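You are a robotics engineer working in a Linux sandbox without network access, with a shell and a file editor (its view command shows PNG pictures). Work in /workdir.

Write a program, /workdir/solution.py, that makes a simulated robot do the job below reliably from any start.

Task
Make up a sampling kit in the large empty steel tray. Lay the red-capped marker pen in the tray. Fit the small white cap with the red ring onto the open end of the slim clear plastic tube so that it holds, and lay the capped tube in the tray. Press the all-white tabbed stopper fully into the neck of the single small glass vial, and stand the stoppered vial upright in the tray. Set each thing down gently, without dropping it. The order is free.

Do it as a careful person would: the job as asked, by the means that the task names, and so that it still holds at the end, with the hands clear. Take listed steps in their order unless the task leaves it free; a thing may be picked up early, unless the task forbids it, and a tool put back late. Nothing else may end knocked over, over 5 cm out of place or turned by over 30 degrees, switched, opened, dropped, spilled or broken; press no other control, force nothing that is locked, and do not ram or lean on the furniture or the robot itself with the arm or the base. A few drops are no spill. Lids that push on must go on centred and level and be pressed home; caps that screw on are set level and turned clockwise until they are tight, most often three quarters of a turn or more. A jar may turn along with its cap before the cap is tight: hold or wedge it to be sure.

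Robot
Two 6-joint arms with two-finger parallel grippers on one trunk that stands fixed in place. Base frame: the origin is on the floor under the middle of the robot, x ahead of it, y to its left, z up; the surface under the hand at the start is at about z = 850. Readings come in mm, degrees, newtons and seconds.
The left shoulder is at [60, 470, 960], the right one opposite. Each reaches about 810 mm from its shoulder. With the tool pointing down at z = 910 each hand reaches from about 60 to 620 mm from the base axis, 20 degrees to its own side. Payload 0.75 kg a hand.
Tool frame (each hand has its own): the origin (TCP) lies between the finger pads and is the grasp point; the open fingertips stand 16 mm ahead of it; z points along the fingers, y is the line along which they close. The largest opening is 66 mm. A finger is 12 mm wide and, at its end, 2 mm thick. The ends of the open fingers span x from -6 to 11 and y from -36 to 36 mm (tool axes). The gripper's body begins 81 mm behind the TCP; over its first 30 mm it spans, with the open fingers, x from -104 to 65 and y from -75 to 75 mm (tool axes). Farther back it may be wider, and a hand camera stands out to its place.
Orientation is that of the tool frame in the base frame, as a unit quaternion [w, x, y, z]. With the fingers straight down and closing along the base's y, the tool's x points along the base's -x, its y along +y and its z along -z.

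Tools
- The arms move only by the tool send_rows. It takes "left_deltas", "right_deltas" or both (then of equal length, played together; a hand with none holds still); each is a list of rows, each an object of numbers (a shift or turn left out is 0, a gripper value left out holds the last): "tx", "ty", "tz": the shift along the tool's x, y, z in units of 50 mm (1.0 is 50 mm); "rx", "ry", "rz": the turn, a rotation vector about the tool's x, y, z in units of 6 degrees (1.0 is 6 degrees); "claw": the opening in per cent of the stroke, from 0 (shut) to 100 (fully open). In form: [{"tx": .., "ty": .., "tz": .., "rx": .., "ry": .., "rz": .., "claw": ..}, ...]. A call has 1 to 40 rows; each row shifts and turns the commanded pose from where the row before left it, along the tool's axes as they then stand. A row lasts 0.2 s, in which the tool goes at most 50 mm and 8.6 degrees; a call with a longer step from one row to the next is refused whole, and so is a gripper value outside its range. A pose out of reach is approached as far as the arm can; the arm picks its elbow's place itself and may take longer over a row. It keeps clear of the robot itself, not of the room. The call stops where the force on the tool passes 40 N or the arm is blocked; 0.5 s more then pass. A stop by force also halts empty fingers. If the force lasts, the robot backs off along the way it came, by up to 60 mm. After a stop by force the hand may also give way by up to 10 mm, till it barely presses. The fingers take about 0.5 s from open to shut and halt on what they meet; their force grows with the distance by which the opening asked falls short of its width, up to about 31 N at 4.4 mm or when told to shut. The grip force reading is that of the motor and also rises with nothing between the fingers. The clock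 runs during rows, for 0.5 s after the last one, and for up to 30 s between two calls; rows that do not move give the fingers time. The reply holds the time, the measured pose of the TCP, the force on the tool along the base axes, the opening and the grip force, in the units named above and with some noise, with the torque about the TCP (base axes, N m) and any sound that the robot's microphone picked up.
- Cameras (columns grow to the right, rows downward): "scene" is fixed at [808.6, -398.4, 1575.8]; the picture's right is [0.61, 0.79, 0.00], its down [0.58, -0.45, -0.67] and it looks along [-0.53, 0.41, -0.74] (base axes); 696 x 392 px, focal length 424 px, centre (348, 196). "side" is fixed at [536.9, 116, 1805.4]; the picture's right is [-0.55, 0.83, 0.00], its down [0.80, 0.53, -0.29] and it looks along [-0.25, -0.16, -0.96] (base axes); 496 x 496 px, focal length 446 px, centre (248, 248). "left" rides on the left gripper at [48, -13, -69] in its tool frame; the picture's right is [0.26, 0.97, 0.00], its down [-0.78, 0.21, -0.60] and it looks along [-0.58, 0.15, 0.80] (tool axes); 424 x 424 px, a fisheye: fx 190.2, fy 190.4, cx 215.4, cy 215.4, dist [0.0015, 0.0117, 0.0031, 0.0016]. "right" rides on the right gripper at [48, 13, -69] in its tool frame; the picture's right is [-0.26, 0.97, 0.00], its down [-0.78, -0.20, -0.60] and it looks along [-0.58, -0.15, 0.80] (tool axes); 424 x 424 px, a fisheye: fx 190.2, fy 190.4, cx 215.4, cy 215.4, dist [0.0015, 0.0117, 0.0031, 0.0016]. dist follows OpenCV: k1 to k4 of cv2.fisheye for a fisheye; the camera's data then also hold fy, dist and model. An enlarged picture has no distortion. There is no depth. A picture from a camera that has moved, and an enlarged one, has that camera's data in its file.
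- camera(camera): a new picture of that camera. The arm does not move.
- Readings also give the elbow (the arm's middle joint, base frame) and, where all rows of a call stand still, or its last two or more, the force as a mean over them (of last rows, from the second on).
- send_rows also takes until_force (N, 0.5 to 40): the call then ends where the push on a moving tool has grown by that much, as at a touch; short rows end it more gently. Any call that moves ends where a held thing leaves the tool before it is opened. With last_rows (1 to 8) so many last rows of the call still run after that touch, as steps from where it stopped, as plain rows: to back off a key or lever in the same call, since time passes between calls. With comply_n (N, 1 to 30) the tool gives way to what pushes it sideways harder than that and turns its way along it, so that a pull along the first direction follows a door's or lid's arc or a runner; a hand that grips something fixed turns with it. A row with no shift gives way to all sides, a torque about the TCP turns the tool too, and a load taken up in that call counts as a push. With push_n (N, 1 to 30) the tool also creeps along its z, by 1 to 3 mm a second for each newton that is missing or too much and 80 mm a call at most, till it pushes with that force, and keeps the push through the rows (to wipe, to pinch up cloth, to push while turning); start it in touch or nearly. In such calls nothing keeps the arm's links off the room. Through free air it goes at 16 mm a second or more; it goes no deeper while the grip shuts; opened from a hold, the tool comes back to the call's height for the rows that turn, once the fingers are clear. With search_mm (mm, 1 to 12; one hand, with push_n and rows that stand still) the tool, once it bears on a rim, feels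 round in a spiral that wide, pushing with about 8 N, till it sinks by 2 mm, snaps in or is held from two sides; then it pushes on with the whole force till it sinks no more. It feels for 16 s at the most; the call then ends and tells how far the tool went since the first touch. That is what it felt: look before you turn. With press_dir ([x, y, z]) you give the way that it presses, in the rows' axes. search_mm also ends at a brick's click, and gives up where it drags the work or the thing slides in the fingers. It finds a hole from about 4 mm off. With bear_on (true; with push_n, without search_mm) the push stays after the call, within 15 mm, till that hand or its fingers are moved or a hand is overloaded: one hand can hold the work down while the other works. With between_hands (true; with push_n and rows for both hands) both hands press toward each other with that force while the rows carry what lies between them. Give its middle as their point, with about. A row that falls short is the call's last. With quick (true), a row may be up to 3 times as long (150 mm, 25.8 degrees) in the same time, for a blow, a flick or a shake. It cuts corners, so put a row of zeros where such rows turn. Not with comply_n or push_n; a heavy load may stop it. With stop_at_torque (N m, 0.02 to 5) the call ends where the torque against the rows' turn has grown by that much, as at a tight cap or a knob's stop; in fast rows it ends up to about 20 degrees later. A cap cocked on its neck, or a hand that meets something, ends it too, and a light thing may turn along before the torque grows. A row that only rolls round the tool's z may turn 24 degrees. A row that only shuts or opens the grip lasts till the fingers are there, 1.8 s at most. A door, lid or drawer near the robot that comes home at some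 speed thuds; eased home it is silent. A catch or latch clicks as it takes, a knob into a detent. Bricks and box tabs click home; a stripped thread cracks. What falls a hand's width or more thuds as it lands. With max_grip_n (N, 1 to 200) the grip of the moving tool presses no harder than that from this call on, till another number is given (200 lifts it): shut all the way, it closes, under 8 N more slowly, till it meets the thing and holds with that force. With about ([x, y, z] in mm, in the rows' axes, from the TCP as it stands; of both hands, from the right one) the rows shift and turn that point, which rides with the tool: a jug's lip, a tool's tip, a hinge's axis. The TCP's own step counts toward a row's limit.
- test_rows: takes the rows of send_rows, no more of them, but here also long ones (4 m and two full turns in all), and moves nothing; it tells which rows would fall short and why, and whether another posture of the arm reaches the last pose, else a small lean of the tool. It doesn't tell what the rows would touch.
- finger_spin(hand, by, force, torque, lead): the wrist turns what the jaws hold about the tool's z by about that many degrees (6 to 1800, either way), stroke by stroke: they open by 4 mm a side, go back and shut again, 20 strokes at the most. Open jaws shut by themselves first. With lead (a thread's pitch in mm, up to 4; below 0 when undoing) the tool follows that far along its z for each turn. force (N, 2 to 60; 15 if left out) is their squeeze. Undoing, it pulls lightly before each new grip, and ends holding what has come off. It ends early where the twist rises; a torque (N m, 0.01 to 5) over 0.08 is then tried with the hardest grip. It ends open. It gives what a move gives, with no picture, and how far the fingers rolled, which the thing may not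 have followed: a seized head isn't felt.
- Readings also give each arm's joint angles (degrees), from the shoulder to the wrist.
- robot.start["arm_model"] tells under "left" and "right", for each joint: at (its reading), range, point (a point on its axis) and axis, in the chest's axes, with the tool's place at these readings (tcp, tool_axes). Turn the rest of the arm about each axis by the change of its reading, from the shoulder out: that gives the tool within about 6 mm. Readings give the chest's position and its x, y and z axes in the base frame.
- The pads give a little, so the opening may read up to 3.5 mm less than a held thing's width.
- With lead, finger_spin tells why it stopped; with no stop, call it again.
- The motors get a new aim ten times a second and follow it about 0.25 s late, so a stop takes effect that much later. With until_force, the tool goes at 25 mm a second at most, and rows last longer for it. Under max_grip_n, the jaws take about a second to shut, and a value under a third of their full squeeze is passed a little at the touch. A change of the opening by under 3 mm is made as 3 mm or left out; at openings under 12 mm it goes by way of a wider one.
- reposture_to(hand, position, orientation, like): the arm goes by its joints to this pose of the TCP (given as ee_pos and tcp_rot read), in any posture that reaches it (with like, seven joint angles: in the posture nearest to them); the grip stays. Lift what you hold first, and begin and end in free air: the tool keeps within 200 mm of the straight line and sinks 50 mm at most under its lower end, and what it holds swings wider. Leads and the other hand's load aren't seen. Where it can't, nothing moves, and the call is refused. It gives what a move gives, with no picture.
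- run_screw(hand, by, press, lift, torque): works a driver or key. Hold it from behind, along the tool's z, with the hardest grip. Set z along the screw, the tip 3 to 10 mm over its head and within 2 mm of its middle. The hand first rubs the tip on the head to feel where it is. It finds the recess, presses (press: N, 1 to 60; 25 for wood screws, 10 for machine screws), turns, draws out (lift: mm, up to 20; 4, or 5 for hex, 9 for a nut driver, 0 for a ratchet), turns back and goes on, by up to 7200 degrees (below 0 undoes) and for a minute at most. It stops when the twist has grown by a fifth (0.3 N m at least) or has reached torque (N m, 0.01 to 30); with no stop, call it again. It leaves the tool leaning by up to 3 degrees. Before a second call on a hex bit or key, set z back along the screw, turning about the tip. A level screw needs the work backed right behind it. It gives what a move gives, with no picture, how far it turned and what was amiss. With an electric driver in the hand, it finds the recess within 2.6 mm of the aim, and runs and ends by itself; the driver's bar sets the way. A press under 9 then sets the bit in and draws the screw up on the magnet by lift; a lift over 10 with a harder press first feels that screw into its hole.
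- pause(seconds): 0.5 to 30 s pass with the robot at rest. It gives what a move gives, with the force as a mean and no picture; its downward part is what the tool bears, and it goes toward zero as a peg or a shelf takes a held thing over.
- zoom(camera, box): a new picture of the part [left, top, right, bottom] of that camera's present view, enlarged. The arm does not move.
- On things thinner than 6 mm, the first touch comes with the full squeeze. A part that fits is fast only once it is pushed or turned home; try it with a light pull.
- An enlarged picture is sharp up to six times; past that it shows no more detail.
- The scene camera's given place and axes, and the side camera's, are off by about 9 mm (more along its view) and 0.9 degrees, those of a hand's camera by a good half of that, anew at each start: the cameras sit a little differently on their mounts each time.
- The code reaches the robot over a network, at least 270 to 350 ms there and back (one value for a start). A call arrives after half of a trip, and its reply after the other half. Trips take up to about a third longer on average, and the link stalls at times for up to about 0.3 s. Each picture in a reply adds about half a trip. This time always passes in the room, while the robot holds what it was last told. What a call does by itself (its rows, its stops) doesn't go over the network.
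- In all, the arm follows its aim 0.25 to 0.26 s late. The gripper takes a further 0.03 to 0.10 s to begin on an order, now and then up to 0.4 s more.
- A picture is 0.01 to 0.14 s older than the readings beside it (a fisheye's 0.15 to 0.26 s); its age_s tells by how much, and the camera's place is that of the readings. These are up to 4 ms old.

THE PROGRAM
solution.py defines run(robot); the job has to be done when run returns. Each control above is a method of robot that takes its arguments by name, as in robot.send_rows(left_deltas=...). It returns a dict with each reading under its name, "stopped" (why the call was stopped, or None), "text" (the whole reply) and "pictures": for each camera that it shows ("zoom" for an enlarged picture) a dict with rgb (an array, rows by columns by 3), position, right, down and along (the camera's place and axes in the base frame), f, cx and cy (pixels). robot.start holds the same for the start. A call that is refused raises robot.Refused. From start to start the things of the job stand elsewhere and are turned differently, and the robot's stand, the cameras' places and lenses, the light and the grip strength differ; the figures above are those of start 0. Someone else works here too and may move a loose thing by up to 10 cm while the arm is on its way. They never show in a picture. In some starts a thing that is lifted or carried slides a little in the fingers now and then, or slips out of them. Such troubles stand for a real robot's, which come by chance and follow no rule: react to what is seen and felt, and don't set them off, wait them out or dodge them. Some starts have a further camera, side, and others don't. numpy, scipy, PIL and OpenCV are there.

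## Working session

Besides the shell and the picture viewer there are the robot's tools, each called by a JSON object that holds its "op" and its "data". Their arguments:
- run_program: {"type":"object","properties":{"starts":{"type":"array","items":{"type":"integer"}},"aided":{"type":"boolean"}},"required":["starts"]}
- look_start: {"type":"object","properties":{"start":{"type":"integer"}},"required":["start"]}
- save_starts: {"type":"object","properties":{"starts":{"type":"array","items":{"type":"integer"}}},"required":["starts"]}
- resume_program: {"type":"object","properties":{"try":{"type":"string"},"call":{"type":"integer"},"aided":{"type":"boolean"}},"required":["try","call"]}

Start 0 reads:
t: 0.0
left_ee_pos: [284.0, 60.4, 1067.8]
left_tcp_rot: [-0.003, 0.002, 1.0, 0.005]
left_force: [-0.3, 1.1, -0.5]
left_moment: [-0.05, 0.0, -0.01]
left_width: 66.1
left_grip_force: 0.1
left_joint angles: [61.3, 23.6, 0.0, 55.5, 0.1, 101.6, 61.1]
left_elbow: [144.0, 317.0, 1211.0]
right_ee_pos: [326.9, -261.2, 1126.5]
right_tcp_rot: [-0.004, -0.001, 1.0, -0.003]
right_force: [0.7, -0.1, 0.4]
right_moment: [0.03, 0.02, 0.02]
right_width: 66.1
right_grip_force: 0.1
right_joint angles: [38.0, -2.2, 0.0, 79.9, 0.1, 103.0, 37.8]
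right_elbow: [98.0, -439.8, 1262.2]
chest position: [0.0, -0.0, 960.1]
chest axes: [[1.0, -0.0002, 0.0], [0.0002, 1.0, 0.0], [0.0, 0.0, 1.0]]
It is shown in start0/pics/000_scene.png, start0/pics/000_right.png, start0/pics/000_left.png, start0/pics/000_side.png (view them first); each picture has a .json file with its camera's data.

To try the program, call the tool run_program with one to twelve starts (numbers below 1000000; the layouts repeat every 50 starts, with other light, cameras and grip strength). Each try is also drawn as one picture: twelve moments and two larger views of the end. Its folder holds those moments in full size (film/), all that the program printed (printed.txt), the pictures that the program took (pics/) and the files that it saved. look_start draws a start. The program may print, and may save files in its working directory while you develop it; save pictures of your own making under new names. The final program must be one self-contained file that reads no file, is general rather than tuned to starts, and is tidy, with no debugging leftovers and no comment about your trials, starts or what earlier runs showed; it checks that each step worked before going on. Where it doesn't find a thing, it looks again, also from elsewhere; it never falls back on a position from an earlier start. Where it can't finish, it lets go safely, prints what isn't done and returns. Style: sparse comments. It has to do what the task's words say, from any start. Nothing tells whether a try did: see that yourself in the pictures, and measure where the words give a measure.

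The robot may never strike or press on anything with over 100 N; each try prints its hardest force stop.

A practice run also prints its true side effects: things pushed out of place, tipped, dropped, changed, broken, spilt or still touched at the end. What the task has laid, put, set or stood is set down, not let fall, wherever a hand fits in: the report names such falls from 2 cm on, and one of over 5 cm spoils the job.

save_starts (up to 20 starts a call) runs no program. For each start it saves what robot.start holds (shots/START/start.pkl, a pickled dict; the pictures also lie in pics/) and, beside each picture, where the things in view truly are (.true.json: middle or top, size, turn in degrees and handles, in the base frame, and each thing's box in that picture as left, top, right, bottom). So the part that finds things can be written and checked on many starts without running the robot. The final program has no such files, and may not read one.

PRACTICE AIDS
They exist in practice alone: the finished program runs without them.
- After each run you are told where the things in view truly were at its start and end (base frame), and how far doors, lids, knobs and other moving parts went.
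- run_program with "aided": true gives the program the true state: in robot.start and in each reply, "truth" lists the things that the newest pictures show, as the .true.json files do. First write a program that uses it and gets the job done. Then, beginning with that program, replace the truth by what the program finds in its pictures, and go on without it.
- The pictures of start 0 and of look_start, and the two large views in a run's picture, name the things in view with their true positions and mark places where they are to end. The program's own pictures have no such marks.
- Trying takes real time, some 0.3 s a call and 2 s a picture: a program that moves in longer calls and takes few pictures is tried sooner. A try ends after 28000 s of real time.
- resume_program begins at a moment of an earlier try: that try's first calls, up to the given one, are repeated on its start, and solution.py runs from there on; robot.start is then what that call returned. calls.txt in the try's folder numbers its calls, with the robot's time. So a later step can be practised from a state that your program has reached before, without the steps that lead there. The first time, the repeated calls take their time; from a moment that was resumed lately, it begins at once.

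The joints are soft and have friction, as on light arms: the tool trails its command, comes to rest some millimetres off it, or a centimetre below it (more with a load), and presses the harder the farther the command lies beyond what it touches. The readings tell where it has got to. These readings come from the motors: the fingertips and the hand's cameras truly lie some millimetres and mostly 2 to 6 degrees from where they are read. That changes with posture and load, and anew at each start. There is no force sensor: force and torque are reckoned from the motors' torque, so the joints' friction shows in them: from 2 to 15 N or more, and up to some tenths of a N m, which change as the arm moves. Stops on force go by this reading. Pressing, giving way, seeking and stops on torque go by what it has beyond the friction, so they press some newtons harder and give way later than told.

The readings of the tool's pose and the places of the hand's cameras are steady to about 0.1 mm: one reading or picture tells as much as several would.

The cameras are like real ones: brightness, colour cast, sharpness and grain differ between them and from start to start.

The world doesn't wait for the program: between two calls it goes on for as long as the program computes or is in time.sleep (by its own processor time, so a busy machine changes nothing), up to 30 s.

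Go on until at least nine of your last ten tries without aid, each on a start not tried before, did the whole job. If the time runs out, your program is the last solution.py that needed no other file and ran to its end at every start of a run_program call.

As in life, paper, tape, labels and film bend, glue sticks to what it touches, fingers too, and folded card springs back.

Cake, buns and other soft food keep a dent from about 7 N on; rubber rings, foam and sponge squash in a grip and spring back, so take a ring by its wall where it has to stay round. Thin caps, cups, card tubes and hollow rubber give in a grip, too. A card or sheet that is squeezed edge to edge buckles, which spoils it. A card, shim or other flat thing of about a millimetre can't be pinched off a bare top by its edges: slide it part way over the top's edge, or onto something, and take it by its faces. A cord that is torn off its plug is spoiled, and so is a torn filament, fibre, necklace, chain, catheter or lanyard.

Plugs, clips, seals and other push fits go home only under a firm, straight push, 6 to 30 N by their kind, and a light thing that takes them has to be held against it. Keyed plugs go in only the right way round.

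```bash
cd /workdir; ls -laR . | head -50; for f in start0/pics/*.json; do echo $f; cat $f; echo; done; nproc; free -g; python3 -c "import numpy, scipy, cv2, PIL; print(numpy.__version__, scipy.__version__, cv2.__version__, PIL.__version__)"; pip list 2>/dev/null
```

```text
.:
total 16
drwxr-xr-x  4 agent agent 4096 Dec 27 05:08 .
drwxr-xr-x 22 root  root  4096 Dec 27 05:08 ..
drwxr-xr-x  2 agent agent 4096 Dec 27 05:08 pics
drwxr-xr-x  3 agent agent 4096 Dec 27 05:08 start0

./pics:
total 8
drwxr-xr-x 2 agent agent 4096 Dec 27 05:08 .
drwxr-xr-x 4 agent agent 4096 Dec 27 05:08 ..

./start0:
total 12
drwxr-xr-x 3 agent agent 4096 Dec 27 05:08 .
drwxr-xr-x 4 agent agent 4096 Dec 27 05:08 ..
drwxr-xr-x 2 agent agent 4096 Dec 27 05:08 pics

./start0/pics:
total 1236
drwxr-xr-x 2 agent agent   4096 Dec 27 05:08 .
drwxr-xr-x 3 agent agent   4096 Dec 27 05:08 ..
-rw-r--r-- 1 agent agent    269 Jan  1  1970 000_left.json
-rw-r--r-- 1 agent agent 240625 Jan  1  1970 000_left.png
-rw-r--r-- 1 agent agent    274 Jan  1  1970 000_right.json
-rw-r--r-- 1 agent agent 248734 Jan  1  1970 000_right.png
-rw-r--r-- 1 agent agent    196 Jan  1  1970 000_scene.json
-rw-r--r-- 1 agent agent 395330 Jan  1  1970 000_scene.png
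-rw-r--r-- 1 agent agent    195 Jan  1  1970 000_side.json
-rw-r--r-- 1 agent agent 350009 Jan  1  1970 000_side.png
start0/pics/000_left.json
{"position": [236.1, 47.3, 1136.8], "right": [-0.2524, 0.9676, 0.0104], "down": [0.7804, 0.1972, 0.5933], "along": [0.5721, 0.1579, -0.8049], "f": 190.2, "cx": 215.4, "cy": 215.4, "fy": 190.4, "dist": [0.0015, 0.0117, 0.0031, 0.0016], "model": "fisheye", "age_s": 0.21}
start0/pics/000_right.json
{"position": [280.5, -248.0, 1196.5], "right": [0.2543, 0.9671, -0.0089], "down": [0.7819, -0.2001, 0.5903], "along": [0.5692, -0.1571, -0.8071], "f": 190.2, "cx": 215.4, "cy": 215.4, "fy": 190.4, "dist": [0.0015, 0.0117, 0.0031, 0.0016], "model": "fisheye", "age_s": 0.245}
start0/pics/000_scene.json
{"position": [808.6, -398.4, 1575.8], "right": [0.6125, 0.7905, 0.0], "down": [0.5844, -0.4528, -0.6734], "along": [-0.5323, 0.4124, -0.7393], "f": 423.7, "cx": 348.0, "cy": 196.0, "age_s": 0.099}
start0/pics/000_side.json
{"position": [536.9, 116.0, 1805.4], "right": [-0.5533, 0.833, 0.0], "down": [0.7961, 0.5288, -0.2944], "along": [-0.2453, -0.1629, -0.9557], "f": 446.5, "cx": 248.0, "cy": 248.0, "age_s": 0.122}
2
               total        used        free      shared  buff/cache   available
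Mem:               3           0           3           0           0           3
Swap:              0           0           0
2.3.5 1.16.1 4.12.0 12.3.0
```

View /workdir/start0/pics/000_scene.png

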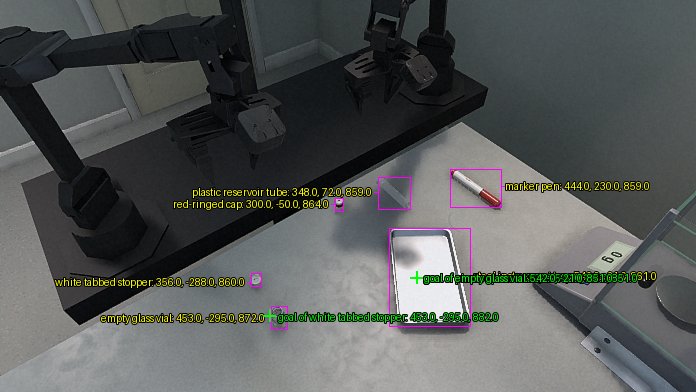

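View /workdir/start0/pics/000_side.png

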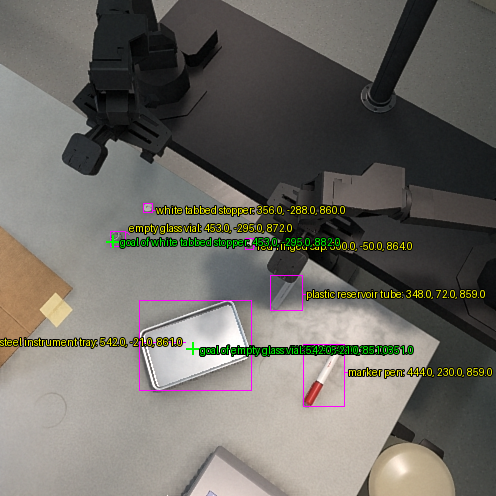

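View /workdir/start0/pics/000_left.png

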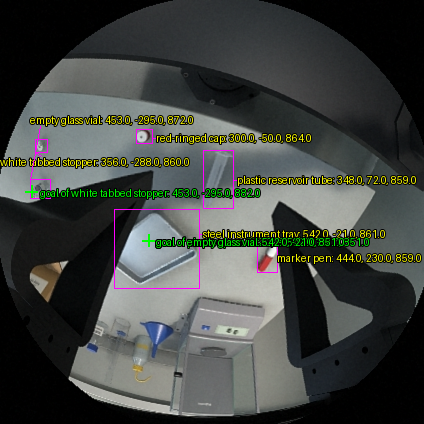

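View /workdir/start0/pics/000_right.png

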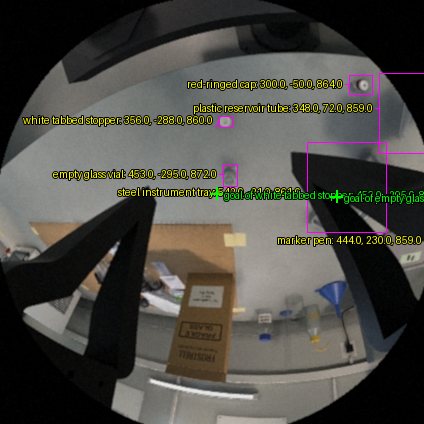

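{"op": "save_starts", "data": {"starts": [0,1,2,3,4,5,6,7,8,9,10,11,12,13,14,15,16,17,18,19]}}

```text
shots/0: start.pkl, pics/000_scene.true.json, pics/000_right.true.json, pics/000_left.true.json, pics/000_side.true.json
shots/1: start.pkl, pics/000_scene.true.json, pics/000_right.true.json, pics/000_left.true.json, pics/000_side.true.json
shots/2: start.pkl, pics/000_scene.true.json, pics/000_right.true.json, pics/000_left.true.json, pics/000_side.true.json
shots/3: start.pkl, pics/000_scene.true.json, pics/000_right.true.json, pics/000_left.true.json, pics/000_side.true.json
shots/4: start.pkl, pics/000_scene.true.json, pics/000_right.true.json, pics/000_left.true.json, pics/000_side.true.json
shots/5: start.pkl, pics/000_scene.true.json, pics/000_right.true.json, pics/000_left.true.json, pics/000_side.true.json
shots/6: start.pkl, pics/000_scene.true.json, pics/000_right.true.json, pics/000_left.true.json, pics/000_side.true.json
shots/7: start.pkl, pics/000_scene.true.json, pics/000_right.true.json, pics/000_left.true.json, pics/000_side.true.json
shots/8: start.pkl, pics/000_scene.true.json, pics/000_right.true.json, pics/000_left.true.json, pics/000_side.true.json
shots/9: start.pkl, pics/000_scene.true.json, pics/000_right.true.json, pics/000_left.true.json, pics/000_side.true.json
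shots/10: start.pkl, pics/000_scene.true.json, pics/000_right.true.json, pics/000_left.true.json, pics/000_side.true.json
shots/11: start.pkl, pics/000_scene.true.json, pics/000_right.true.json, pics/000_left.true.json, pics/000_side.true.json
shots/12: start.pkl, pics/000_scene.true.json, pics/000_right.true.json, pics/000_left.true.json, pics/000_side.true.json
shots/13: start.pkl, pics/000_scene.true.json, pics/000_right.true.json, pics/000_left.true.json, pics/000_side.true.json
shots/14: start.pkl, pics/000_scene.true.json, pics/000_right.true.json, pics/000_left.true.json, pics/000_side.true.json
shots/15: start.pkl, pics/000_scene.true.json, pics/000_right.true.json, pics/000_left.true.json, pics/000_side.true.json
shots/16: start.pkl, pics/000_scene.true.json, pics/000_right.true.json, pics/000_left.true.json, pics/000_side.true.json
shots/17: start.pkl, pics/000_scene.true.json, pics/000_right.true.json, pics/000_left.true.json, pics/000_side.true.json
shots/18: start.pkl, pics/000_scene.true.json, pics/000_right.true.json, pics/000_left.true.json, pics/000_side.true.json
shots/19: start.pkl, pics/000_scene.true.json, pics/000_right.true.json, pics/000_left.true.json, pics/000_side.true.json
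```

```bash
cd /workdir; ls -R shots/0; cat shots/0/pics/000_scene.true.json; echo; python3 -c "
import pickle
s=pickle.load(open('shots/0/start.pkl','rb'))
for k,v in s.items():
    if k=='pictures':
        for c,p in v.items(): print(c,{kk:(vv if kk!='rgb' else vv.shape) for kk,vv in p.items()})
    else: print(k,':',v)
"
```

```text
shots/0:
pics
start.pkl

shots/0/pics:
000_left.json
000_left.png
000_left.true.json
000_right.json
000_right.png
000_right.true.json
000_scene.json
000_scene.png
000_scene.true.json
000_side.json
000_side.png
000_side.true.json
{"time_s": 0.0, "things": [{"name": "marker pen", "centre": [444.0, 230.0, 859.0], "size": [135.0, 20.0, 18.0], "yaw": 2.0, "tilt": 0, "foot_top_z": [850.0, 868.0], "box": [450, 169, 501, 207]}, {"name": "steel instrument tray", "top": [542.0, -21.0, 851.0], "size": [196.0, 116.0], "yaw": -36.0}, {"name": "plastic reservoir tube", "centre": [348.0, 72.0, 859.0], "size": [29.0, 21.0, 104.0], "yaw": -91.0, "tilt": 89, "foot_top_z": [845.0, 874.0], "box": [378, 177, 410, 209]}, {"name": "white tabbed stopper", "centre": [356.0, -288.0, 860.0], "size": [20.0, 20.0, 20.0], "yaw": 42.0, "tilt": 0, "foot_top_z": [850.0, 870.0], "box": [251, 273, 261, 286]}, {"name": "vial neck", "top": [453.0, -295.0, 882.0], "size": [14.0, 14.0], "yaw": -68.0}, {"name": "empty glass vial", "centre": [453.0, -295.0, 872.0], "size": [24.0, 24.0, 45.0], "yaw": -68.0, "tilt": 0, "foot_top_z": [850.0, 895.0], "box": [271, 306, 287, 329]}, {"name": "red-ringed cap", "centre": [300.0, -50.0, 864.0], "size": [18.0, 18.0, 28.0], "yaw": -90.0, "tilt": 0, "foot_top_z": [850.0, 878.0], "box": [335, 198, 343, 211]}, {"name": "steel instrument tray", "centre": [542.0, -21.0, 861.0], "size": [207.0, 127.0, 22.0], "yaw": -36.0, "tilt": 0, "foot_top_z":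 [850.0, 872.0], "box": [389, 228, 470, 326]}]}
stopped : None
text : t: 0.0
left_ee_pos: [284.0, 60.4, 1067.8]
left_tcp_rot: [-0.003, 0.002, 1.0, 0.005]
left_force: [-0.3, 1.1, -0.5]
left_moment: [-0.05, 0.0, -0.01]
left_width: 66.1
left_grip_force: 0.1
left_joint angles: [61.3, 23.6, 0.0, 55.5, 0.1, 101.6, 61.1]
left_elbow: [144.0, 317.0, 1211.0]
right_ee_pos: [326.9, -261.2, 1126.5]
right_tcp_rot: [-0.004, -0.001, 1.0, -0.003]
right_force: [0.7, -0.1, 0.4]
right_moment: [0.03, 0.02, 0.02]
right_width: 66.1
right_grip_force: 0.1
right_joint angles: [38.0, -2.2, 0.0, 79.9, 0.1, 103.0, 37.8]
right_elbow: [98.0, -439.8, 1262.2]
chest position: [0.0, -0.0, 960.1]
chest axes: [[1.0, -0.0002, 0.0], [0.0002, 1.0, 0.0], [0.0, 0.0, 1.0]]
t : 0.0
left_ee_pos : [284.0, 60.4, 1067.8]
left_tcp_rot : [-0.003, 0.002, 1.0, 0.005]
left_force : [-0.3, 1.1, -0.5]
left_moment : [-0.05, 0.0, -0.01]
left_width : 66.1
left_grip_force : 0.1
left_joint angles : [61.3, 23.6, 0.0, 55.5, 0.1, 101.6, 61.1]
left_elbow : [144.0, 317.0, 1211.0]
right_ee_pos : [326.9, -261.2, 1126.5]
right_tcp_rot : [-0.004, -0.001, 1.0, -0.003]
right_force : [0.7, -0.1, 0.4]
right_moment : [0.03, 0.02, 0.02]
right_width : 66.1
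right_grip_force : 0.1
right_joint angles : [38.0, -2.2, 0.0, 79.9, 0.1, 103.0, 37.8]
right_elbow : [98.0, -439.8, 1262.2]
chest position : [0.0, -0.0, 960.1]
chest axes : [[1.0, -0.0002, 0.0], [0.0002, 1.0, 0.0], [0.0, 0.0, 1.0]]
scene {'position': array([ 808.6, -398.4, 1575.8]), 'right': array([0.6125, 0.7905, 0.    ]), 'down': array([ 0.5844, -0.4528, -0.6734]), 'along': array([-0.5323,  0.4124, -0.7393]), 'f': 423.7, 'cx': 348.0, 'cy': 196.0, 'age_s': 0.099, 'rgb': (392, 696, 3)}
right {'position': array([ 280.5, -248. , 1196.5]), 'right': array([ 0.2543,  0.9671, -0.0089]), 'down': array([ 0.7819, -0.2001,  0.5903]), 'along': array([ 0.5692, -0.1571, -0.8071]), 'f': 190.2, 'cx': 215.4, 'cy': 215.4, 'fy': 190.4, 'dist': array([0.0015, 0.0117, 0.0031, 0.0016]), 'model': 'fisheye', 'age_s': 0.245, 'rgb': (424, 424, 3)}
left {'position': array([ 236.1,   47.3, 1136.8]), 'right': array([-0.2524,  0.9676,  0.0104]), 'down': array([0.7804, 0.1972, 0.5933]), 'along': array([ 0.5721,  0.1579, -0.8049]), 'f': 190.2, 'cx': 215.4, 'cy': 215.4, 'fy': 190.4, 'dist': array([0.0015, 0.0117, 0.0031, 0.0016]), 'model': 'fisheye', 'age_s': 0.21, 'rgb': (424, 424, 3)}
side {'position': array([ 536.9,  116. , 1805.4]), 'right': array([-0.5533,  0.833 ,  0.    ]), 'down': array([ 0.7961,  0.5288, -0.2944]), 'along': array([-0.2453, -0.1629, -0.9557]), 'f': 446.5, 'cx': 248.0, 'cy': 248.0, 'age_s': 0.122, 'rgb': (496, 496, 3)}
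arm_model : {'left': {'at': [61.31, 23.6, 0.0, 55.54, 0.08, 101.57, 61.11], 'range': [[-175.0, 175.0], [-104.0, 70.0], [0.0, 0.0], [2.0, 178.0], [-175.0, 175.0], [-105.0, 126.0], [-175.0, 175.0]], 'point': [[60.0, 470.0, -48.1], [60.0, 470.0, 0.0], [60.0, 470.0, 0.0], [143.9, 316.8, 251.1], [238.1, 144.5, 288.7], [285.3, 58.3, 307.6], [284.5, 59.4, 202.8]], 'axis': [[0.0, 0.0, -1.0], [0.8772, 0.4801, 0.0], [0.0, 0.0, 0.0], [0.8772, 0.4801, 0.0], [-0.4715, 0.8615, -0.1884], [0.8774, 0.4798, -0.0013], [0.0072, -0.0104, 0.9999]], 'slides': [False, False, False, False, False, False, False], 'tcp': [283.9, 60.4, 107.9], 'tool_axes': [[-1.0, 0.0029, 0.0064], [0.0029, 0.9999, 0.0103], [-0.0064, 0.0104, -0.9999]]}, 'right': {'at': [37.98, -2.2, 0.0, 79.86, 0.12, 102.99, 37.82], 'range': [[-175.0, 175.0], [-104.0, 70.0], [0.0, 0.0], [2.0, 178.0], [-175.0, 175.0], [-105.0, 126.0], [-175.0, 175.0]], 'point': [[60.0, -470.0, -48.0], [60.0, -470.0, 0.0], [60.0, -470.0, 0.0], [97.8, -440.5, 302.1], [251.8, -320.2, 344.8], [328.8, -260.1, 366.2], [327.8, -260.7, 261.5]], 'axis': [[0.0, 0.0, 1.0], [-0.6154, 0.7882, 0.0], [0.0, 0.0, 0.0], [-0.6154, 0.7882, 0.0], [0.77, 0.6012, 0.2138], [-0.6157, 0.7879, 0.002], [-0.0101, -0.0054, -0.9999]], 'slides': [False, False, False, False, False, False, False], 'tcp': [326.9, -261.2, 166.5], 'tool_axes': [[-1.0, -0.0024, 0.0093], [-0.0025, 1.0, -0.0054], [-0.0093, -0.0054, -0.9999]]}}
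```

{"op": "save_starts", "data": {"starts": [20,21,22,23,24,25,26,27,28,29]}}

```text
shots/20: start.pkl, pics/000_scene.true.json, pics/000_right.true.json, pics/000_left.true.json, pics/000_side.true.json
shots/21: start.pkl, pics/000_scene.true.json, pics/000_right.true.json, pics/000_left.true.json, pics/000_side.true.json
shots/22: start.pkl, pics/000_scene.true.json, pics/000_right.true.json, pics/000_left.true.json, pics/000_side.true.json
shots/23: start.pkl, pics/000_scene.true.json, pics/000_right.true.json, pics/000_left.true.json, pics/000_side.true.json
shots/24: start.pkl, pics/000_scene.true.json, pics/000_right.true.json, pics/000_left.true.json, pics/000_side.true.json
shots/25: start.pkl, pics/000_scene.true.json, pics/000_right.true.json, pics/000_left.true.json, pics/000_side.true.json
shots/26: start.pkl, pics/000_scene.true.json, pics/000_right.true.json, pics/000_left.true.json, pics/000_side.true.json
shots/27: start.pkl, pics/000_scene.true.json, pics/000_right.true.json, pics/000_left.true.json, pics/000_side.true.json
shots/28: start.pkl, pics/000_scene.true.json, pics/000_right.true.json, pics/000_left.true.json, pics/000_side.true.json
shots/29: start.pkl, pics/000_scene.true.json, pics/000_right.true.json, pics/000_left.true.json, pics/000_side.true.json
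```

```bash
cd /workdir; mkdir -p tools v; cat > tools/truth.py <<'E'
import json,glob,pickle,numpy as np
def truth(s):
    T={}
    for f in glob.glob(f'/workdir/shots/{s}/pics/*.true.json'):
        for t in json.load(open(f))['things']:
            k=t['name']+('_top' if 'top' in t else '')
            T[k]=t
    return T
def start(s): return pickle.load(open(f'/workdir/shots/{s}/start.pkl','rb'))
E
python3 -c "
import sys; sys.path.insert(0,'tools')
from truth import *
for s in range(30):
    T=truth(s); st=start(s)
    print(s, list(st['pictures']), st['left_ee_pos'], st['right_ee_pos'], st['chest position'], st['arm_model']['left']['point'][1],st['pictures']['scene']['position'],st['pictures']['scene']['f'])
for n in ['marker pen','plastic reservoir tube','white tabbed stopper','empty glass vial','red-ringed cap','steel instrument tray']:
    print(n)
    for s in range(30):
        t=truth(s).get(n)
        print('  ',s, t and (t['centre'],t['size'],t['yaw'],t['tilt']))
print(set(k for s in range(30) for k in truth(s)))
"
```

```text
0 ['scene', 'right', 'left', 'side'] [284.0, 60.4, 1067.8] [326.9, -261.2, 1126.5] [0.0, -0.0, 960.1] [60.0, 470.0, 0.0] [ 808.6 -398.4 1575.8] 423.7
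1 ['scene', 'right', 'left', 'side'] [285.5, 54.1, 1067.7] [274.0, -224.2, 1161.4] [-0.0, 0.2, 959.9] [60.0, 470.0, 0.0] [ 997.  -231.3 1475.6] 431.9
2 ['scene', 'right', 'left', 'side'] [283.3, 64.9, 1090.1] [307.5, -176.0, 1122.1] [-0.0, -0.0, 960.2] [60.0, 470.0, 0.0] [1008.5  -72.  1511.3] 432.1
3 ['scene', 'right', 'left', 'side'] [281.2, 73.4, 1067.9] [305.5, -179.6, 1114.3] [-0.0, 0.0, 960.0] [60.0, 470.0, 0.0] [ 902.7  179.4 1516.6] 471.4
4 ['scene', 'right', 'left', 'side'] [263.0, 123.5, 1107.6] [316.9, -158.6, 1068.8] [0.1, -0.0, 960.1] [60.0, 470.0, 0.0] [1058.   661.7 1675.6] 538.5
5 ['scene', 'right', 'left', 'side'] [288.6, 30.3, 1066.8] [320.4, -268.7, 1103.5] [-0.1, -0.0, 959.9] [60.0, 470.0, 0.0] [ 986.7  -70.6 1430.9] 474.8
6 ['scene', 'right', 'left', 'side'] [300.8, 186.6, 1124.0] [278.9, -79.0, 1068.6] [0.0, 0.0, 960.0] [60.0, 470.0, 0.0] [ 606.9  494.7 1655.1] 388.5
7 ['scene', 'right', 'left', 'side'] [289.7, 21.4, 1066.4] [282.4, -214.5, 1129.8] [0.0, -0.1, 960.1] [60.0, 470.0, 0.0] [ 992.    24.4 1456.9] 538.5
8 ['scene', 'right', 'left', 'side'] [267.4, 112.4, 1068.4] [267.3, -112.3, 1113.4] [0.1, -0.1, 959.9] [60.0, 470.0, 0.0] [ 671.8 -376.3 1617.8] 425.5
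9 ['scene', 'right', 'left', 'side'] [309.1, 173.7, 1068.5] [279.6, -78.6, 1068.6] [-0.2, 0.1, 960.0] [60.0, 470.0, 0.0] [ 914.2  397.3 2017.5] 538.5
10 ['scene', 'right', 'left', 'side'] [270.7, 105.2, 1068.3] [306.8, -176.4, 1068.8] [-0.1, 0.2, 959.9] [60.0, 470.0, 0.0] [ 891.9  111.3 1472.7] 443.2
11 ['scene', 'right', 'left', 'side'] [277.4, 85.7, 1067.3] [357.8, -217.1, 1069.3] [-0.1, 0.1, 960.2] [60.0, 470.0, 0.0] [ 973.   107.9 1578.7] 472.4
12 ['scene', 'right', 'left', 'side'] [288.4, 34.6, 1067.5] [290.1, -203.9, 1137.2] [0.1, 0.1, 960.0] [60.0, 470.0, 0.0] [ 988.2 -165.9 1422.9] 506.6
13 ['scene', 'right', 'left', 'side'] [284.8, 56.3, 1067.5] [272.6, -226.1, 1136.8] [0.0, -0.2, 959.8] [60.0, 470.0, 0.0] [1095.3   -1.8 1462.7] 497.5
14 ['scene', 'right', 'left', 'side'] [275.2, 91.1, 1067.7] [307.3, -175.6, 1108.6] [0.1, -0.0, 960.0] [60.0, 470.0, 0.0] [ 710.5  288.8 1705.8] 496.5
15 ['scene', 'right', 'left', 'side'] [265.7, 117.4, 1068.1] [306.5, -177.3, 1068.9] [-0.0, -0.2, 959.9] [60.0, 470.0, 0.0] [ 476.8  657.5 1534. ] 464.8
16 ['scene', 'right', 'left', 'side'] [287.9, 39.1, 1067.2] [321.6, -267.9, 1069.6] [0.1, -0.0, 959.9] [60.0, 470.0, 0.0] [-196.6 -428.2 1534.3] 538.5
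17 ['scene', 'right', 'left', 'side'] [287.6, 38.6, 1089.0] [318.3, -271.6, 1070.0] [-0.2, -0.0, 959.8] [60.0, 470.0, 0.0] [ 764.5 -566.3 1993.5] 538.5
18 ['scene', 'right', 'left', 'side'] [287.5, 43.2, 1067.2] [311.4, -279.5, 1136.8] [0.1, 0.1, 960.0] [60.0, 470.0, 0.0] [ 631.4 -597.3 1500.2] 493.0
19 ['scene', 'right', 'left', 'side'] [277.7, 85.8, 1067.8] [305.1, -180.0, 1069.7] [0.1, -0.0, 960.0] [60.0, 470.0, 0.0] [ 801.1  222.1 1700.2] 474.3
20 ['scene', 'right', 'left', 'side'] [277.4, 85.5, 1102.7] [328.7, -259.0, 1069.7] [0.0, 0.1, 959.9] [60.0, 470.0, 0.0] [ 744.1  430.9 1673.5] 454.2
21 ['scene', 'right', 'left', 'side'] [304.5, 181.7, 1122.9] [280.9, -71.2, 1067.2] [-0.2, -0.1, 960.0] [60.0, 470.0, 0.0] [ 935.9  330.5 1460. ] 497.8
22 ['scene', 'right', 'left', 'side'] [289.2, 20.3, 1067.5] [314.5, -275.7, 1133.7] [0.0, -0.1, 959.9] [60.0, 470.0, 0.0] [ 890.2  -15.2 1567.1] 415.6
23 ['scene', 'right', 'left', 'side'] [312.0, 168.3, 1068.4] [317.3, -158.3, 1068.3] [0.1, 0.0, 960.0] [60.0, 470.0, 0.0] [ 901.7  140.2 1578.8] 431.8
24 ['scene', 'right', 'left', 'side'] [286.4, 46.3, 1091.2] [404.9, -436.6, 1092.9] [-0.0, 0.0, 960.3] [60.0, 470.0, 0.0] [ 819.6   -0.  1655.8] 482.4
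25 ['scene', 'right', 'left', 'side'] [287.2, 43.9, 1067.0] [282.2, -213.4, 1122.1] [0.0, 0.1, 960.0] [60.0, 470.0, 0.0] [ 874.8  219.5 1550.6] 488.7
26 ['scene', 'right', 'left', 'side'] [270.5, 105.3, 1068.7] [264.5, -118.5, 1068.6] [0.0, 0.0, 959.7] [60.0, 470.0, 0.0] [ 694.5 -532.6 1464.6] 515.6
27 ['scene', 'right', 'left', 'side'] [283.4, 63.2, 1067.6] [360.2, -348.1, 1069.4] [-0.1, -0.2, 960.2] [60.0, 470.0, 0.0] [ 826.7  -14.5 1681.2] 445.4
28 ['scene', 'right', 'left', 'side'] [274.3, 94.1, 1067.7] [312.6, -166.1, 1068.9] [-0.0, 0.1, 960.0] [60.0, 470.0, 0.0] [ 661.9 -611.1 1449.3] 525.2
29 ['scene', 'right', 'left', 'side'] [258.1, 133.1, 1121.6] [277.0, -85.1, 1068.0] [-0.0, -0.1, 959.9] [60.0, 470.0, 0.0] [ 870.7  -35.6 1556.3] 462.1
marker pen
   0 ([444.0, 230.0, 859.0], [135.0, 20.0, 18.0], 2.0, 0)
   1 ([455.0, 56.0, 859.0], [135.0, 20.0, 18.0], 164.0, 0)
   2 ([369.0, 187.0, 859.0], [135.0, 20.0, 18.0], 74.0, 0)
   3 ([440.0, 155.0, 859.0], [135.0, 20.0, 18.0], -9.0, 0)
   4 ([242.0, 224.0, 859.0], [135.0, 20.0, 18.0], -52.0, 0)
   5 ([390.0, 180.0, 859.0], [135.0, 20.0, 18.0], 9.0, 0)
   6 ([501.0, 287.0, 859.0], [135.0, 20.0, 18.0], 52.0, 0)
   7 ([233.0, 206.0, 859.0], [135.0, 20.0, 18.0], -119.0, 0)
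   8 ([359.0, 245.0, 859.0], [135.0, 20.0, 18.0], -99.0, 0)
   9 ([454.0, 251.0, 859.0], [135.0, 20.0, 18.0], -69.0, 0)
   10 ([345.0, 169.0, 859.0], [135.0, 20.0, 18.0], 166.0, 0)
   11 ([407.0, 242.0, 859.0], [135.0, 20.0, 18.0], -128.0, 0)
   12 ([287.0, 225.0, 859.0], [135.0, 20.0, 18.0], -99.0, 0)
   13 ([395.0, 185.0, 859.0], [135.0, 20.0, 18.0], 104.0, 0)
   14 ([387.0, 320.0, 859.0], [135.0, 20.0, 18.0], 71.0, 0)
   15 ([457.0, 210.0, 859.0], [135.0, 20.0, 18.0], -137.0, 0)
   16 ([409.0, 133.0, 859.0], [135.0, 20.0, 18.0], -13.0, 0)
   17 ([495.0, 255.0, 859.0], [135.0, 20.0, 18.0], 142.0, 0)
   18 ([412.0, 122.0, 859.0], [135.0, 20.0, 18.0], -9.0, 0)
   19 ([404.0, 264.0, 859.0], [135.0, 20.0, 18.0], -126.0, 0)
   20 ([472.0, 304.0, 859.0], [135.0, 20.0, 18.0], 60.0, 0)
   21 ([282.0, 325.0, 859.0], [135.0, 20.0, 18.0], -133.0, 0)
   22 ([506.0, 141.0, 859.0], [135.0, 20.0, 18.0], 11.0, 0)
   23 ([392.0, 281.0, 859.0], [135.0, 20.0, 18.0], -165.0, 0)
   24 ([473.0, 155.0, 859.0], [135.0, 20.0, 18.0], -119.0, 0)
   25 ([432.0, 96.0, 859.0], [135.0, 20.0, 18.0], 42.0, 0)
   26 ([249.0, 275.0, 859.0], [135.0, 20.0, 18.0], -147.0, 0)
   27 ([481.0, 96.0, 859.0], [135.0, 20.0, 18.0], -159.0, 0)
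   28 ([383.0, 211.0, 859.0], [135.0, 20.0, 18.0], -50.0, 0)
   29 ([422.0, 326.0, 859.0], [135.0, 20.0, 18.0], 92.0, 0)
plastic reservoir tube
   0 ([348.0, 72.0, 859.0], [29.0, 21.0, 104.0], -91.0, 89)
   1 ([298.0, 72.0, 859.0], [29.0, 21.0, 104.0], -91.0, 89)
   2 ([298.0, 22.0, 859.0], [29.0, 21.0, 104.0], -91.0, 89)
   3 ([298.0, 72.0, 859.0], [29.0, 21.0, 104.0], -91.0, 89)
   4 ([298.0, 72.0, 859.0], [29.0, 21.0, 104.0], -91.0, 89)
   5 ([298.0, 22.0, 859.0], [29.0, 21.0, 104.0], -91.0, 89)
   6 ([298.0, 172.0, 859.0], [29.0, 21.0, 104.0], -91.0, 89)
   7 ([298.0, 72.0, 859.0], [29.0, 21.0, 104.0], -91.0, 89)
   8 ([298.0, 122.0, 859.0], [29.0, 21.0, 104.0], -91.0, 89)
   9 ([298.0, 122.0, 859.0], [29.0, 21.0, 104.0], -91.0, 89)
   10 ([298.0, 72.0, 859.0], [29.0, 21.0, 104.0], -91.0, 89)
   11 ([348.0, 72.0, 859.0], [29.0, 21.0, 104.0], -91.0, 89)
   12 ([348.0, 72.0, 859.0], [29.0, 21.0, 104.0], -91.0, 89)
   13 ([348.0, 72.0, 859.0], [29.0, 21.0, 104.0], -91.0, 89)
   14 ([298.0, 122.0, 859.0], [29.0, 21.0, 104.0], -91.0, 89)
   15 ([298.0, 72.0, 859.0], [29.0, 21.0, 104.0], -91.0, 89)
   16 ([298.0, 22.0, 859.0], [29.0, 21.0, 104.0], -91.0, 89)
   17 ([348.0, 72.0, 859.0], [29.0, 21.0, 104.0], -91.0, 89)
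   18 ([298.0, 72.0, 859.0], [29.0, 21.0, 104.0], -91.0, 89)
   19 ([298.0, 72.0, 859.0], [29.0, 21.0, 104.0], -91.0, 89)
   20 ([348.0, 72.0, 859.0], [29.0, 21.0, 104.0], -91.0, 89)
   21 ([298.0, 122.0, 859.0], [29.0, 21.0, 104.0], -91.0, 89)
   22 ([298.0, 22.0, 859.0], [29.0, 21.0, 104.0], -91.0, 89)
   23 ([298.0, 122.0, 859.0], [29.0, 21.0, 104.0], -91.0, 89)
   24 ([298.0, 22.0, 859.0], [29.0, 21.0, 104.0], -91.0, 89)
   25 ([298.0, 72.0, 859.0], [29.0, 21.0, 104.0], -91.0, 89)
   26 ([298.0, 122.0, 859.0], [29.0, 21.0, 104.0], -91.0, 89)
   27 ([298.0, 22.0, 859.0], [29.0, 21.0, 104.0], -91.0, 89)
   28 ([348.0, 122.0, 859.0], [29.0, 21.0, 104.0], -91.0, 89)
   29 ([298.0, 122.0, 859.0], [29.0, 21.0, 104.0], -91.0, 89)
white tabbed stopper
   0 ([356.0, -288.0, 860.0], [20.0, 20.0, 20.0], 42.0, 0)
   1 ([267.0, -150.0, 860.0], [20.0, 20.0, 20.0], 154.0, 0)
   2 ([209.0, -147.0, 860.0], [20.0, 20.0, 20.0], -162.0, 0)
   3 ([248.0, -263.0, 860.0], [20.0, 20.0, 20.0], 17.0, 0)
   4 ([289.0, -27.0, 860.0], [20.0, 20.0, 20.0], -12.0, 0)
   5 ([295.0, -181.0, 860.0], [20.0, 20.0, 20.0], -43.0, 0)
   6 ([316.0, 65.0, 860.0], [20.0, 20.0, 20.0], 62.0, 0)
   7 ([275.0, -314.0, 860.0], [20.0, 20.0, 20.0], 69.0, 0)
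   8 ([247.0, -226.0, 860.0], [20.0, 20.0, 20.0], 56.0, 0)
   9 ([209.0, -145.0, 860.0], [20.0, 20.0, 20.0], -74.0, 0)
   10 ([267.0, -252.0, 860.0], [20.0, 20.0, 20.0], 5.0, 0)
   11 ([306.0, -132.0, 860.0], [20.0, 20.0, 20.0], 94.0, 0)
   12 ([261.0, -91.0, 860.0], [20.0, 20.0, 20.0], 61.0, 0)
   13 ([426.0, -164.0, 860.0], [20.0, 20.0, 20.0], -27.0, 0)
   14 ([243.0, -99.0, 860.0], [20.0, 20.0, 20.0], -99.0, 0)
   15 ([298.0, -59.0, 860.0], [20.0, 20.0, 20.0], -20.0, 0)
   16 ([301.0, -226.0, 860.0], [20.0, 20.0, 20.0], -34.0, 0)
   17 ([397.0, -287.0, 860.0], [20.0, 20.0, 20.0], -3.0, 0)
   18 ([348.0, -258.0, 860.0], [20.0, 20.0, 20.0], 91.0, 0)
   19 ([256.0, -98.0, 860.0], [20.0, 20.0, 20.0], 1.0, 0)
   20 ([325.0, -279.0, 860.0], [20.0, 20.0, 20.0], 21.0, 0)
   21 ([234.0, -51.0, 860.0], [20.0, 20.0, 20.0], -86.0, 0)
   22 ([352.0, -296.0, 860.0], [20.0, 20.0, 20.0], 146.0, 0)
   23 ([209.0, -192.0, 860.0], [20.0, 20.0, 20.0], 164.0, 0)
   24 ([283.0, -296.0, 860.0], [20.0, 20.0, 20.0], -154.0, 0)
   25 ([277.0, -197.0, 860.0], [20.0, 20.0, 20.0], -67.0, 0)
   26 ([217.0, -68.0, 860.0], [20.0, 20.0, 20.0], -66.0, 0)
   27 ([314.0, -235.0, 860.0], [20.0, 20.0, 20.0], -9.0, 0)
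   28 ([286.0, -234.0, 860.0], [20.0, 20.0, 20.0], 25.0, 0)
   29 ([278.0, -197.0, 860.0], [20.0, 20.0, 20.0], 121.0, 0)
empty glass vial
   0 ([453.0, -295.0, 872.0], [24.0, 24.0, 45.0], -68.0, 0)
   1 ([361.0, -216.0, 872.0], [24.0, 24.0, 45.0], 41.0, 0)
   2 ([485.0, -190.0, 872.0], [24.0, 24.0, 45.0], 76.0, 0)
   3 ([463.0, -173.0, 872.0], [24.0, 24.0, 45.0], -117.0, 0)
   4 ([265.0, -256.0, 872.0], [24.0, 24.0, 45.0], -12.0, 0)
   5 ([442.0, -228.0, 872.0], [24.0, 24.0, 45.0], 152.0, 0)
   6 ([374.0, -156.0, 872.0], [24.0, 24.0, 45.0], 135.0, 0)
   7 ([412.0, -277.0, 872.0], [24.0, 24.0, 45.0], 9.0, 0)
   8 ([358.0, -181.0, 872.0], [24.0, 24.0, 45.0], -108.0, 0)
   9 ([339.0, 0.0, 872.0], [24.0, 24.0, 45.0], 111.0, 0)
   10 ([264.0, -135.0, 872.0], [24.0, 24.0, 45.0], -167.0, 0)
   11 ([433.0, -215.0, 872.0], [24.0, 24.0, 45.0], -21.0, 0)
   12 ([350.0, -285.0, 872.0], [24.0, 24.0, 45.0], -68.0, 0)
   13 ([397.0, -250.0, 872.0], [24.0, 24.0, 45.0], -32.0, 0)
   14 ([451.0, -185.0, 872.0], [24.0, 24.0, 45.0], 124.0, 0)
   15 ([313.0, -156.0, 872.0], [24.0, 24.0, 45.0], 51.0, 0)
   16 ([487.0, -230.0, 872.0], [24.0, 24.0, 45.0], -56.0, 0)
   17 ([343.0, -229.0, 872.0], [24.0, 24.0, 45.0], -85.0, 0)
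   18 ([255.0, -257.0, 872.0], [24.0, 24.0, 45.0], -102.0, 0)
   19 ([381.0, -264.0, 872.0], [24.0, 24.0, 45.0], 34.0, 0)
   20 ([506.0, -247.0, 872.0], [24.0, 24.0, 45.0], 157.0, 0)
   21 ([405.0, -174.0, 872.0], [24.0, 24.0, 45.0], 20.0, 0)
   22 ([220.0, -178.0, 872.0], [24.0, 24.0, 45.0], -118.0, 0)
   23 ([400.0, -187.0, 872.0], [24.0, 24.0, 45.0], 135.0, 0)
   24 ([366.0, -277.0, 872.0], [24.0, 24.0, 45.0], -5.0, 0)
   25 ([286.0, -301.0, 872.0], [24.0, 24.0, 45.0], 146.0, 0)
   26 ([355.0, -201.0, 872.0], [24.0, 24.0, 45.0], -27.0, 0)
   27 ([298.0, -112.0, 872.0], [24.0, 24.0, 45.0], 173.0, 0)
   28 ([369.0, -114.0, 872.0], [24.0, 24.0, 45.0], -166.0, 0)
   29 ([449.0, -126.0, 872.0], [24.0, 24.0, 45.0], -6.0, 0)
red-ringed cap
   0 ([300.0, -50.0, 864.0], [18.0, 18.0, 28.0], -90.0, 0)
   1 ([250.0, -50.0, 864.0], [18.0, 18.0, 28.0], -90.0, 0)
   2 ([250.0, -100.0, 864.0], [18.0, 18.0, 28.0], -90.0, 0)
   3 ([250.0, -50.0, 864.0], [18.0, 18.0, 28.0], -90.0, 0)
   4 ([250.0, -50.0, 864.0], [18.0, 18.0, 28.0], -90.0, 0)
   5 ([250.0, -100.0, 864.0], [18.0, 18.0, 28.0], -90.0, 0)
   6 ([250.0, 50.0, 864.0], [18.0, 18.0, 28.0], -90.0, 0)
   7 ([250.0, -50.0, 864.0], [18.0, 18.0, 28.0], -90.0, 0)
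   8 ([250.0, 0.0, 864.0], [18.0, 18.0, 28.0], -90.0, 0)
   9 ([250.0, 0.0, 864.0], [18.0, 18.0, 28.0], -90.0, 0)
   10 ([250.0, -50.0, 864.0], [18.0, 18.0, 28.0], -90.0, 0)
   11 ([300.0, -50.0, 864.0], [18.0, 18.0, 28.0], -90.0, 0)
   12 ([300.0, -50.0, 864.0], [18.0, 18.0, 28.0], -90.0, 0)
   13 ([300.0, -50.0, 864.0], [18.0, 18.0, 28.0], -90.0, 0)
   14 ([250.0, 0.0, 864.0], [18.0, 18.0, 28.0], -90.0, 0)
   15 ([250.0, -50.0, 864.0], [18.0, 18.0, 28.0], -90.0, 0)
   16 ([250.0, -100.0, 864.0], [18.0, 18.0, 28.0], -90.0, 0)
   17 ([300.0, -50.0, 864.0], [18.0, 18.0, 28.0], -90.0, 0)
   18 ([250.0, -50.0, 864.0], [18.0, 18.0, 28.0], -90.0, 0)
   19 ([250.0, -50.0, 864.0], [18.0, 18.0, 28.0], -90.0, 0)
   20 ([300.0, -50.0, 864.0], [18.0, 18.0, 28.0], -90.0, 0)
   21 ([250.0, 0.0, 864.0], [18.0, 18.0, 28.0], -90.0, 0)
   22 ([250.0, -100.0, 864.0], [18.0, 18.0, 28.0], -90.0, 0)
   23 ([250.0, 0.0, 864.0], [18.0, 18.0, 28.0], -90.0, 0)
   24 ([250.0, -100.0, 864.0], [18.0, 18.0, 28.0], -90.0, 0)
   25 ([250.0, -50.0, 864.0], [18.0, 18.0, 28.0], -90.0, 0)
   26 ([250.0, 0.0, 864.0], [18.0, 18.0, 28.0], -90.0, 0)
   27 ([250.0, -100.0, 864.0], [18.0, 18.0, 28.0], -90.0, 0)
   28 ([300.0, 0.0, 864.0], [18.0, 18.0, 28.0], -90.0, 0)
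   29 ([250.0, 0.0, 864.0], [18.0, 18.0, 28.0], -90.0, 0)
steel instrument tray
   0 ([542.0, -21.0, 861.0], [207.0, 127.0, 22.0], -36.0, 0)
   1 ([512.0, -124.0, 861.0], [207.0, 127.0, 22.0], 54.0, 0)
   2 ([543.0, -82.0, 861.0], [207.0, 127.0, 22.0], -178.0, 0)
   3 ([515.0, 5.0, 861.0], [207.0, 127.0, 22.0], -8.0, 0)
   4 ([500.0, 42.0, 861.0], [207.0, 127.0, 22.0], -28.0, 0)
   5 ([476.0, -74.0, 861.0], [207.0, 127.0, 22.0], -66.0, 0)
   6 ([503.0, 63.0, 861.0], [207.0, 127.0, 22.0], 113.0, 0)
   7 ([464.0, -89.0, 861.0], [207.0, 127.0, 22.0], 88.0, 0)
   8 ([495.0, 33.0, 861.0], [207.0, 127.0, 22.0], -27.0, 0)
   9 ([494.0, -31.0, 861.0], [207.0, 127.0, 22.0], -129.0, 0)
   10 ([476.0, -1.0, 861.0], [207.0, 127.0, 22.0], 97.0, 0)
   11 ([540.0, -41.0, 861.0], [207.0, 127.0, 22.0], -127.0, 0)
   12 ([429.0, -113.0, 861.0], [207.0, 127.0, 22.0], -118.0, 0)
   13 ([582.0, -135.0, 861.0], [207.0, 127.0, 22.0], -82.0, 0)
   14 ([464.0, -40.0, 861.0], [207.0, 127.0, 22.0], 180.0, 0)
   15 ([506.0, -24.0, 861.0], [207.0, 127.0, 22.0], -178.0, 0)
   16 ([458.0, -15.0, 861.0], [207.0, 127.0, 22.0], -92.0, 0)
   17 ([532.0, -149.0, 861.0], [207.0, 127.0, 22.0], 86.0, 0)
   18 ([485.0, -52.0, 861.0], [207.0, 127.0, 22.0], 119.0, 0)
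   19 ([553.0, -39.0, 861.0], [207.0, 127.0, 22.0], 67.0, 0)
   20 ([568.0, -73.0, 861.0], [207.0, 127.0, 22.0], -104.0, 0)
   21 ([486.0, 88.0, 861.0], [207.0, 127.0, 22.0], 51.0, 0)
   22 ([433.0, -194.0, 861.0], [207.0, 127.0, 22.0], -180.0, 0)
   23 ([510.0, 63.0, 861.0], [207.0, 127.0, 22.0], 136.0, 0)
   24 ([504.0, -137.0, 861.0], [207.0, 127.0, 22.0], 95.0, 0)
   25 ([534.0, -107.0, 861.0], [207.0, 127.0, 22.0], -76.0, 0)
   26 ([517.0, 68.0, 861.0], [207.0, 127.0, 22.0], 178.0, 0)
   27 ([500.0, -173.0, 861.0], [207.0, 127.0, 22.0], 150.0, 0)
   28 ([568.0, 29.0, 861.0], [207.0, 127.0, 22.0], -59.0, 0)
   29 ([452.0, 78.0, 861.0], [207.0, 127.0, 22.0], 104.0, 0)
{'plastic reservoir tube', 'steel instrument tray', 'tall carton', 'white tabbed stopper', 'lab balance tare button', 'vial neck_top', 'paper sachet', 'empty glass vial', 'front carton flap', 'steel instrument tray_top', 'top drawer', 'red-ringed cap', 'marker pen'}
```

```bash
cd /workdir; python3 -c "
import sys; sys.path.insert(0,'tools')
from truth import *
import cv2
for g in range(2):
    ims=[start(s)['pictures']['scene']['rgb'] for s in range(g*12,g*12+12)]
    im=np.vstack([np.hstack(ims[i*3:i*3+3]) for i in range(4)])
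    cv2.imwrite(f'v/scenes{g}.png',im[:,:,::-1])
"
```

```text
(no output)
```

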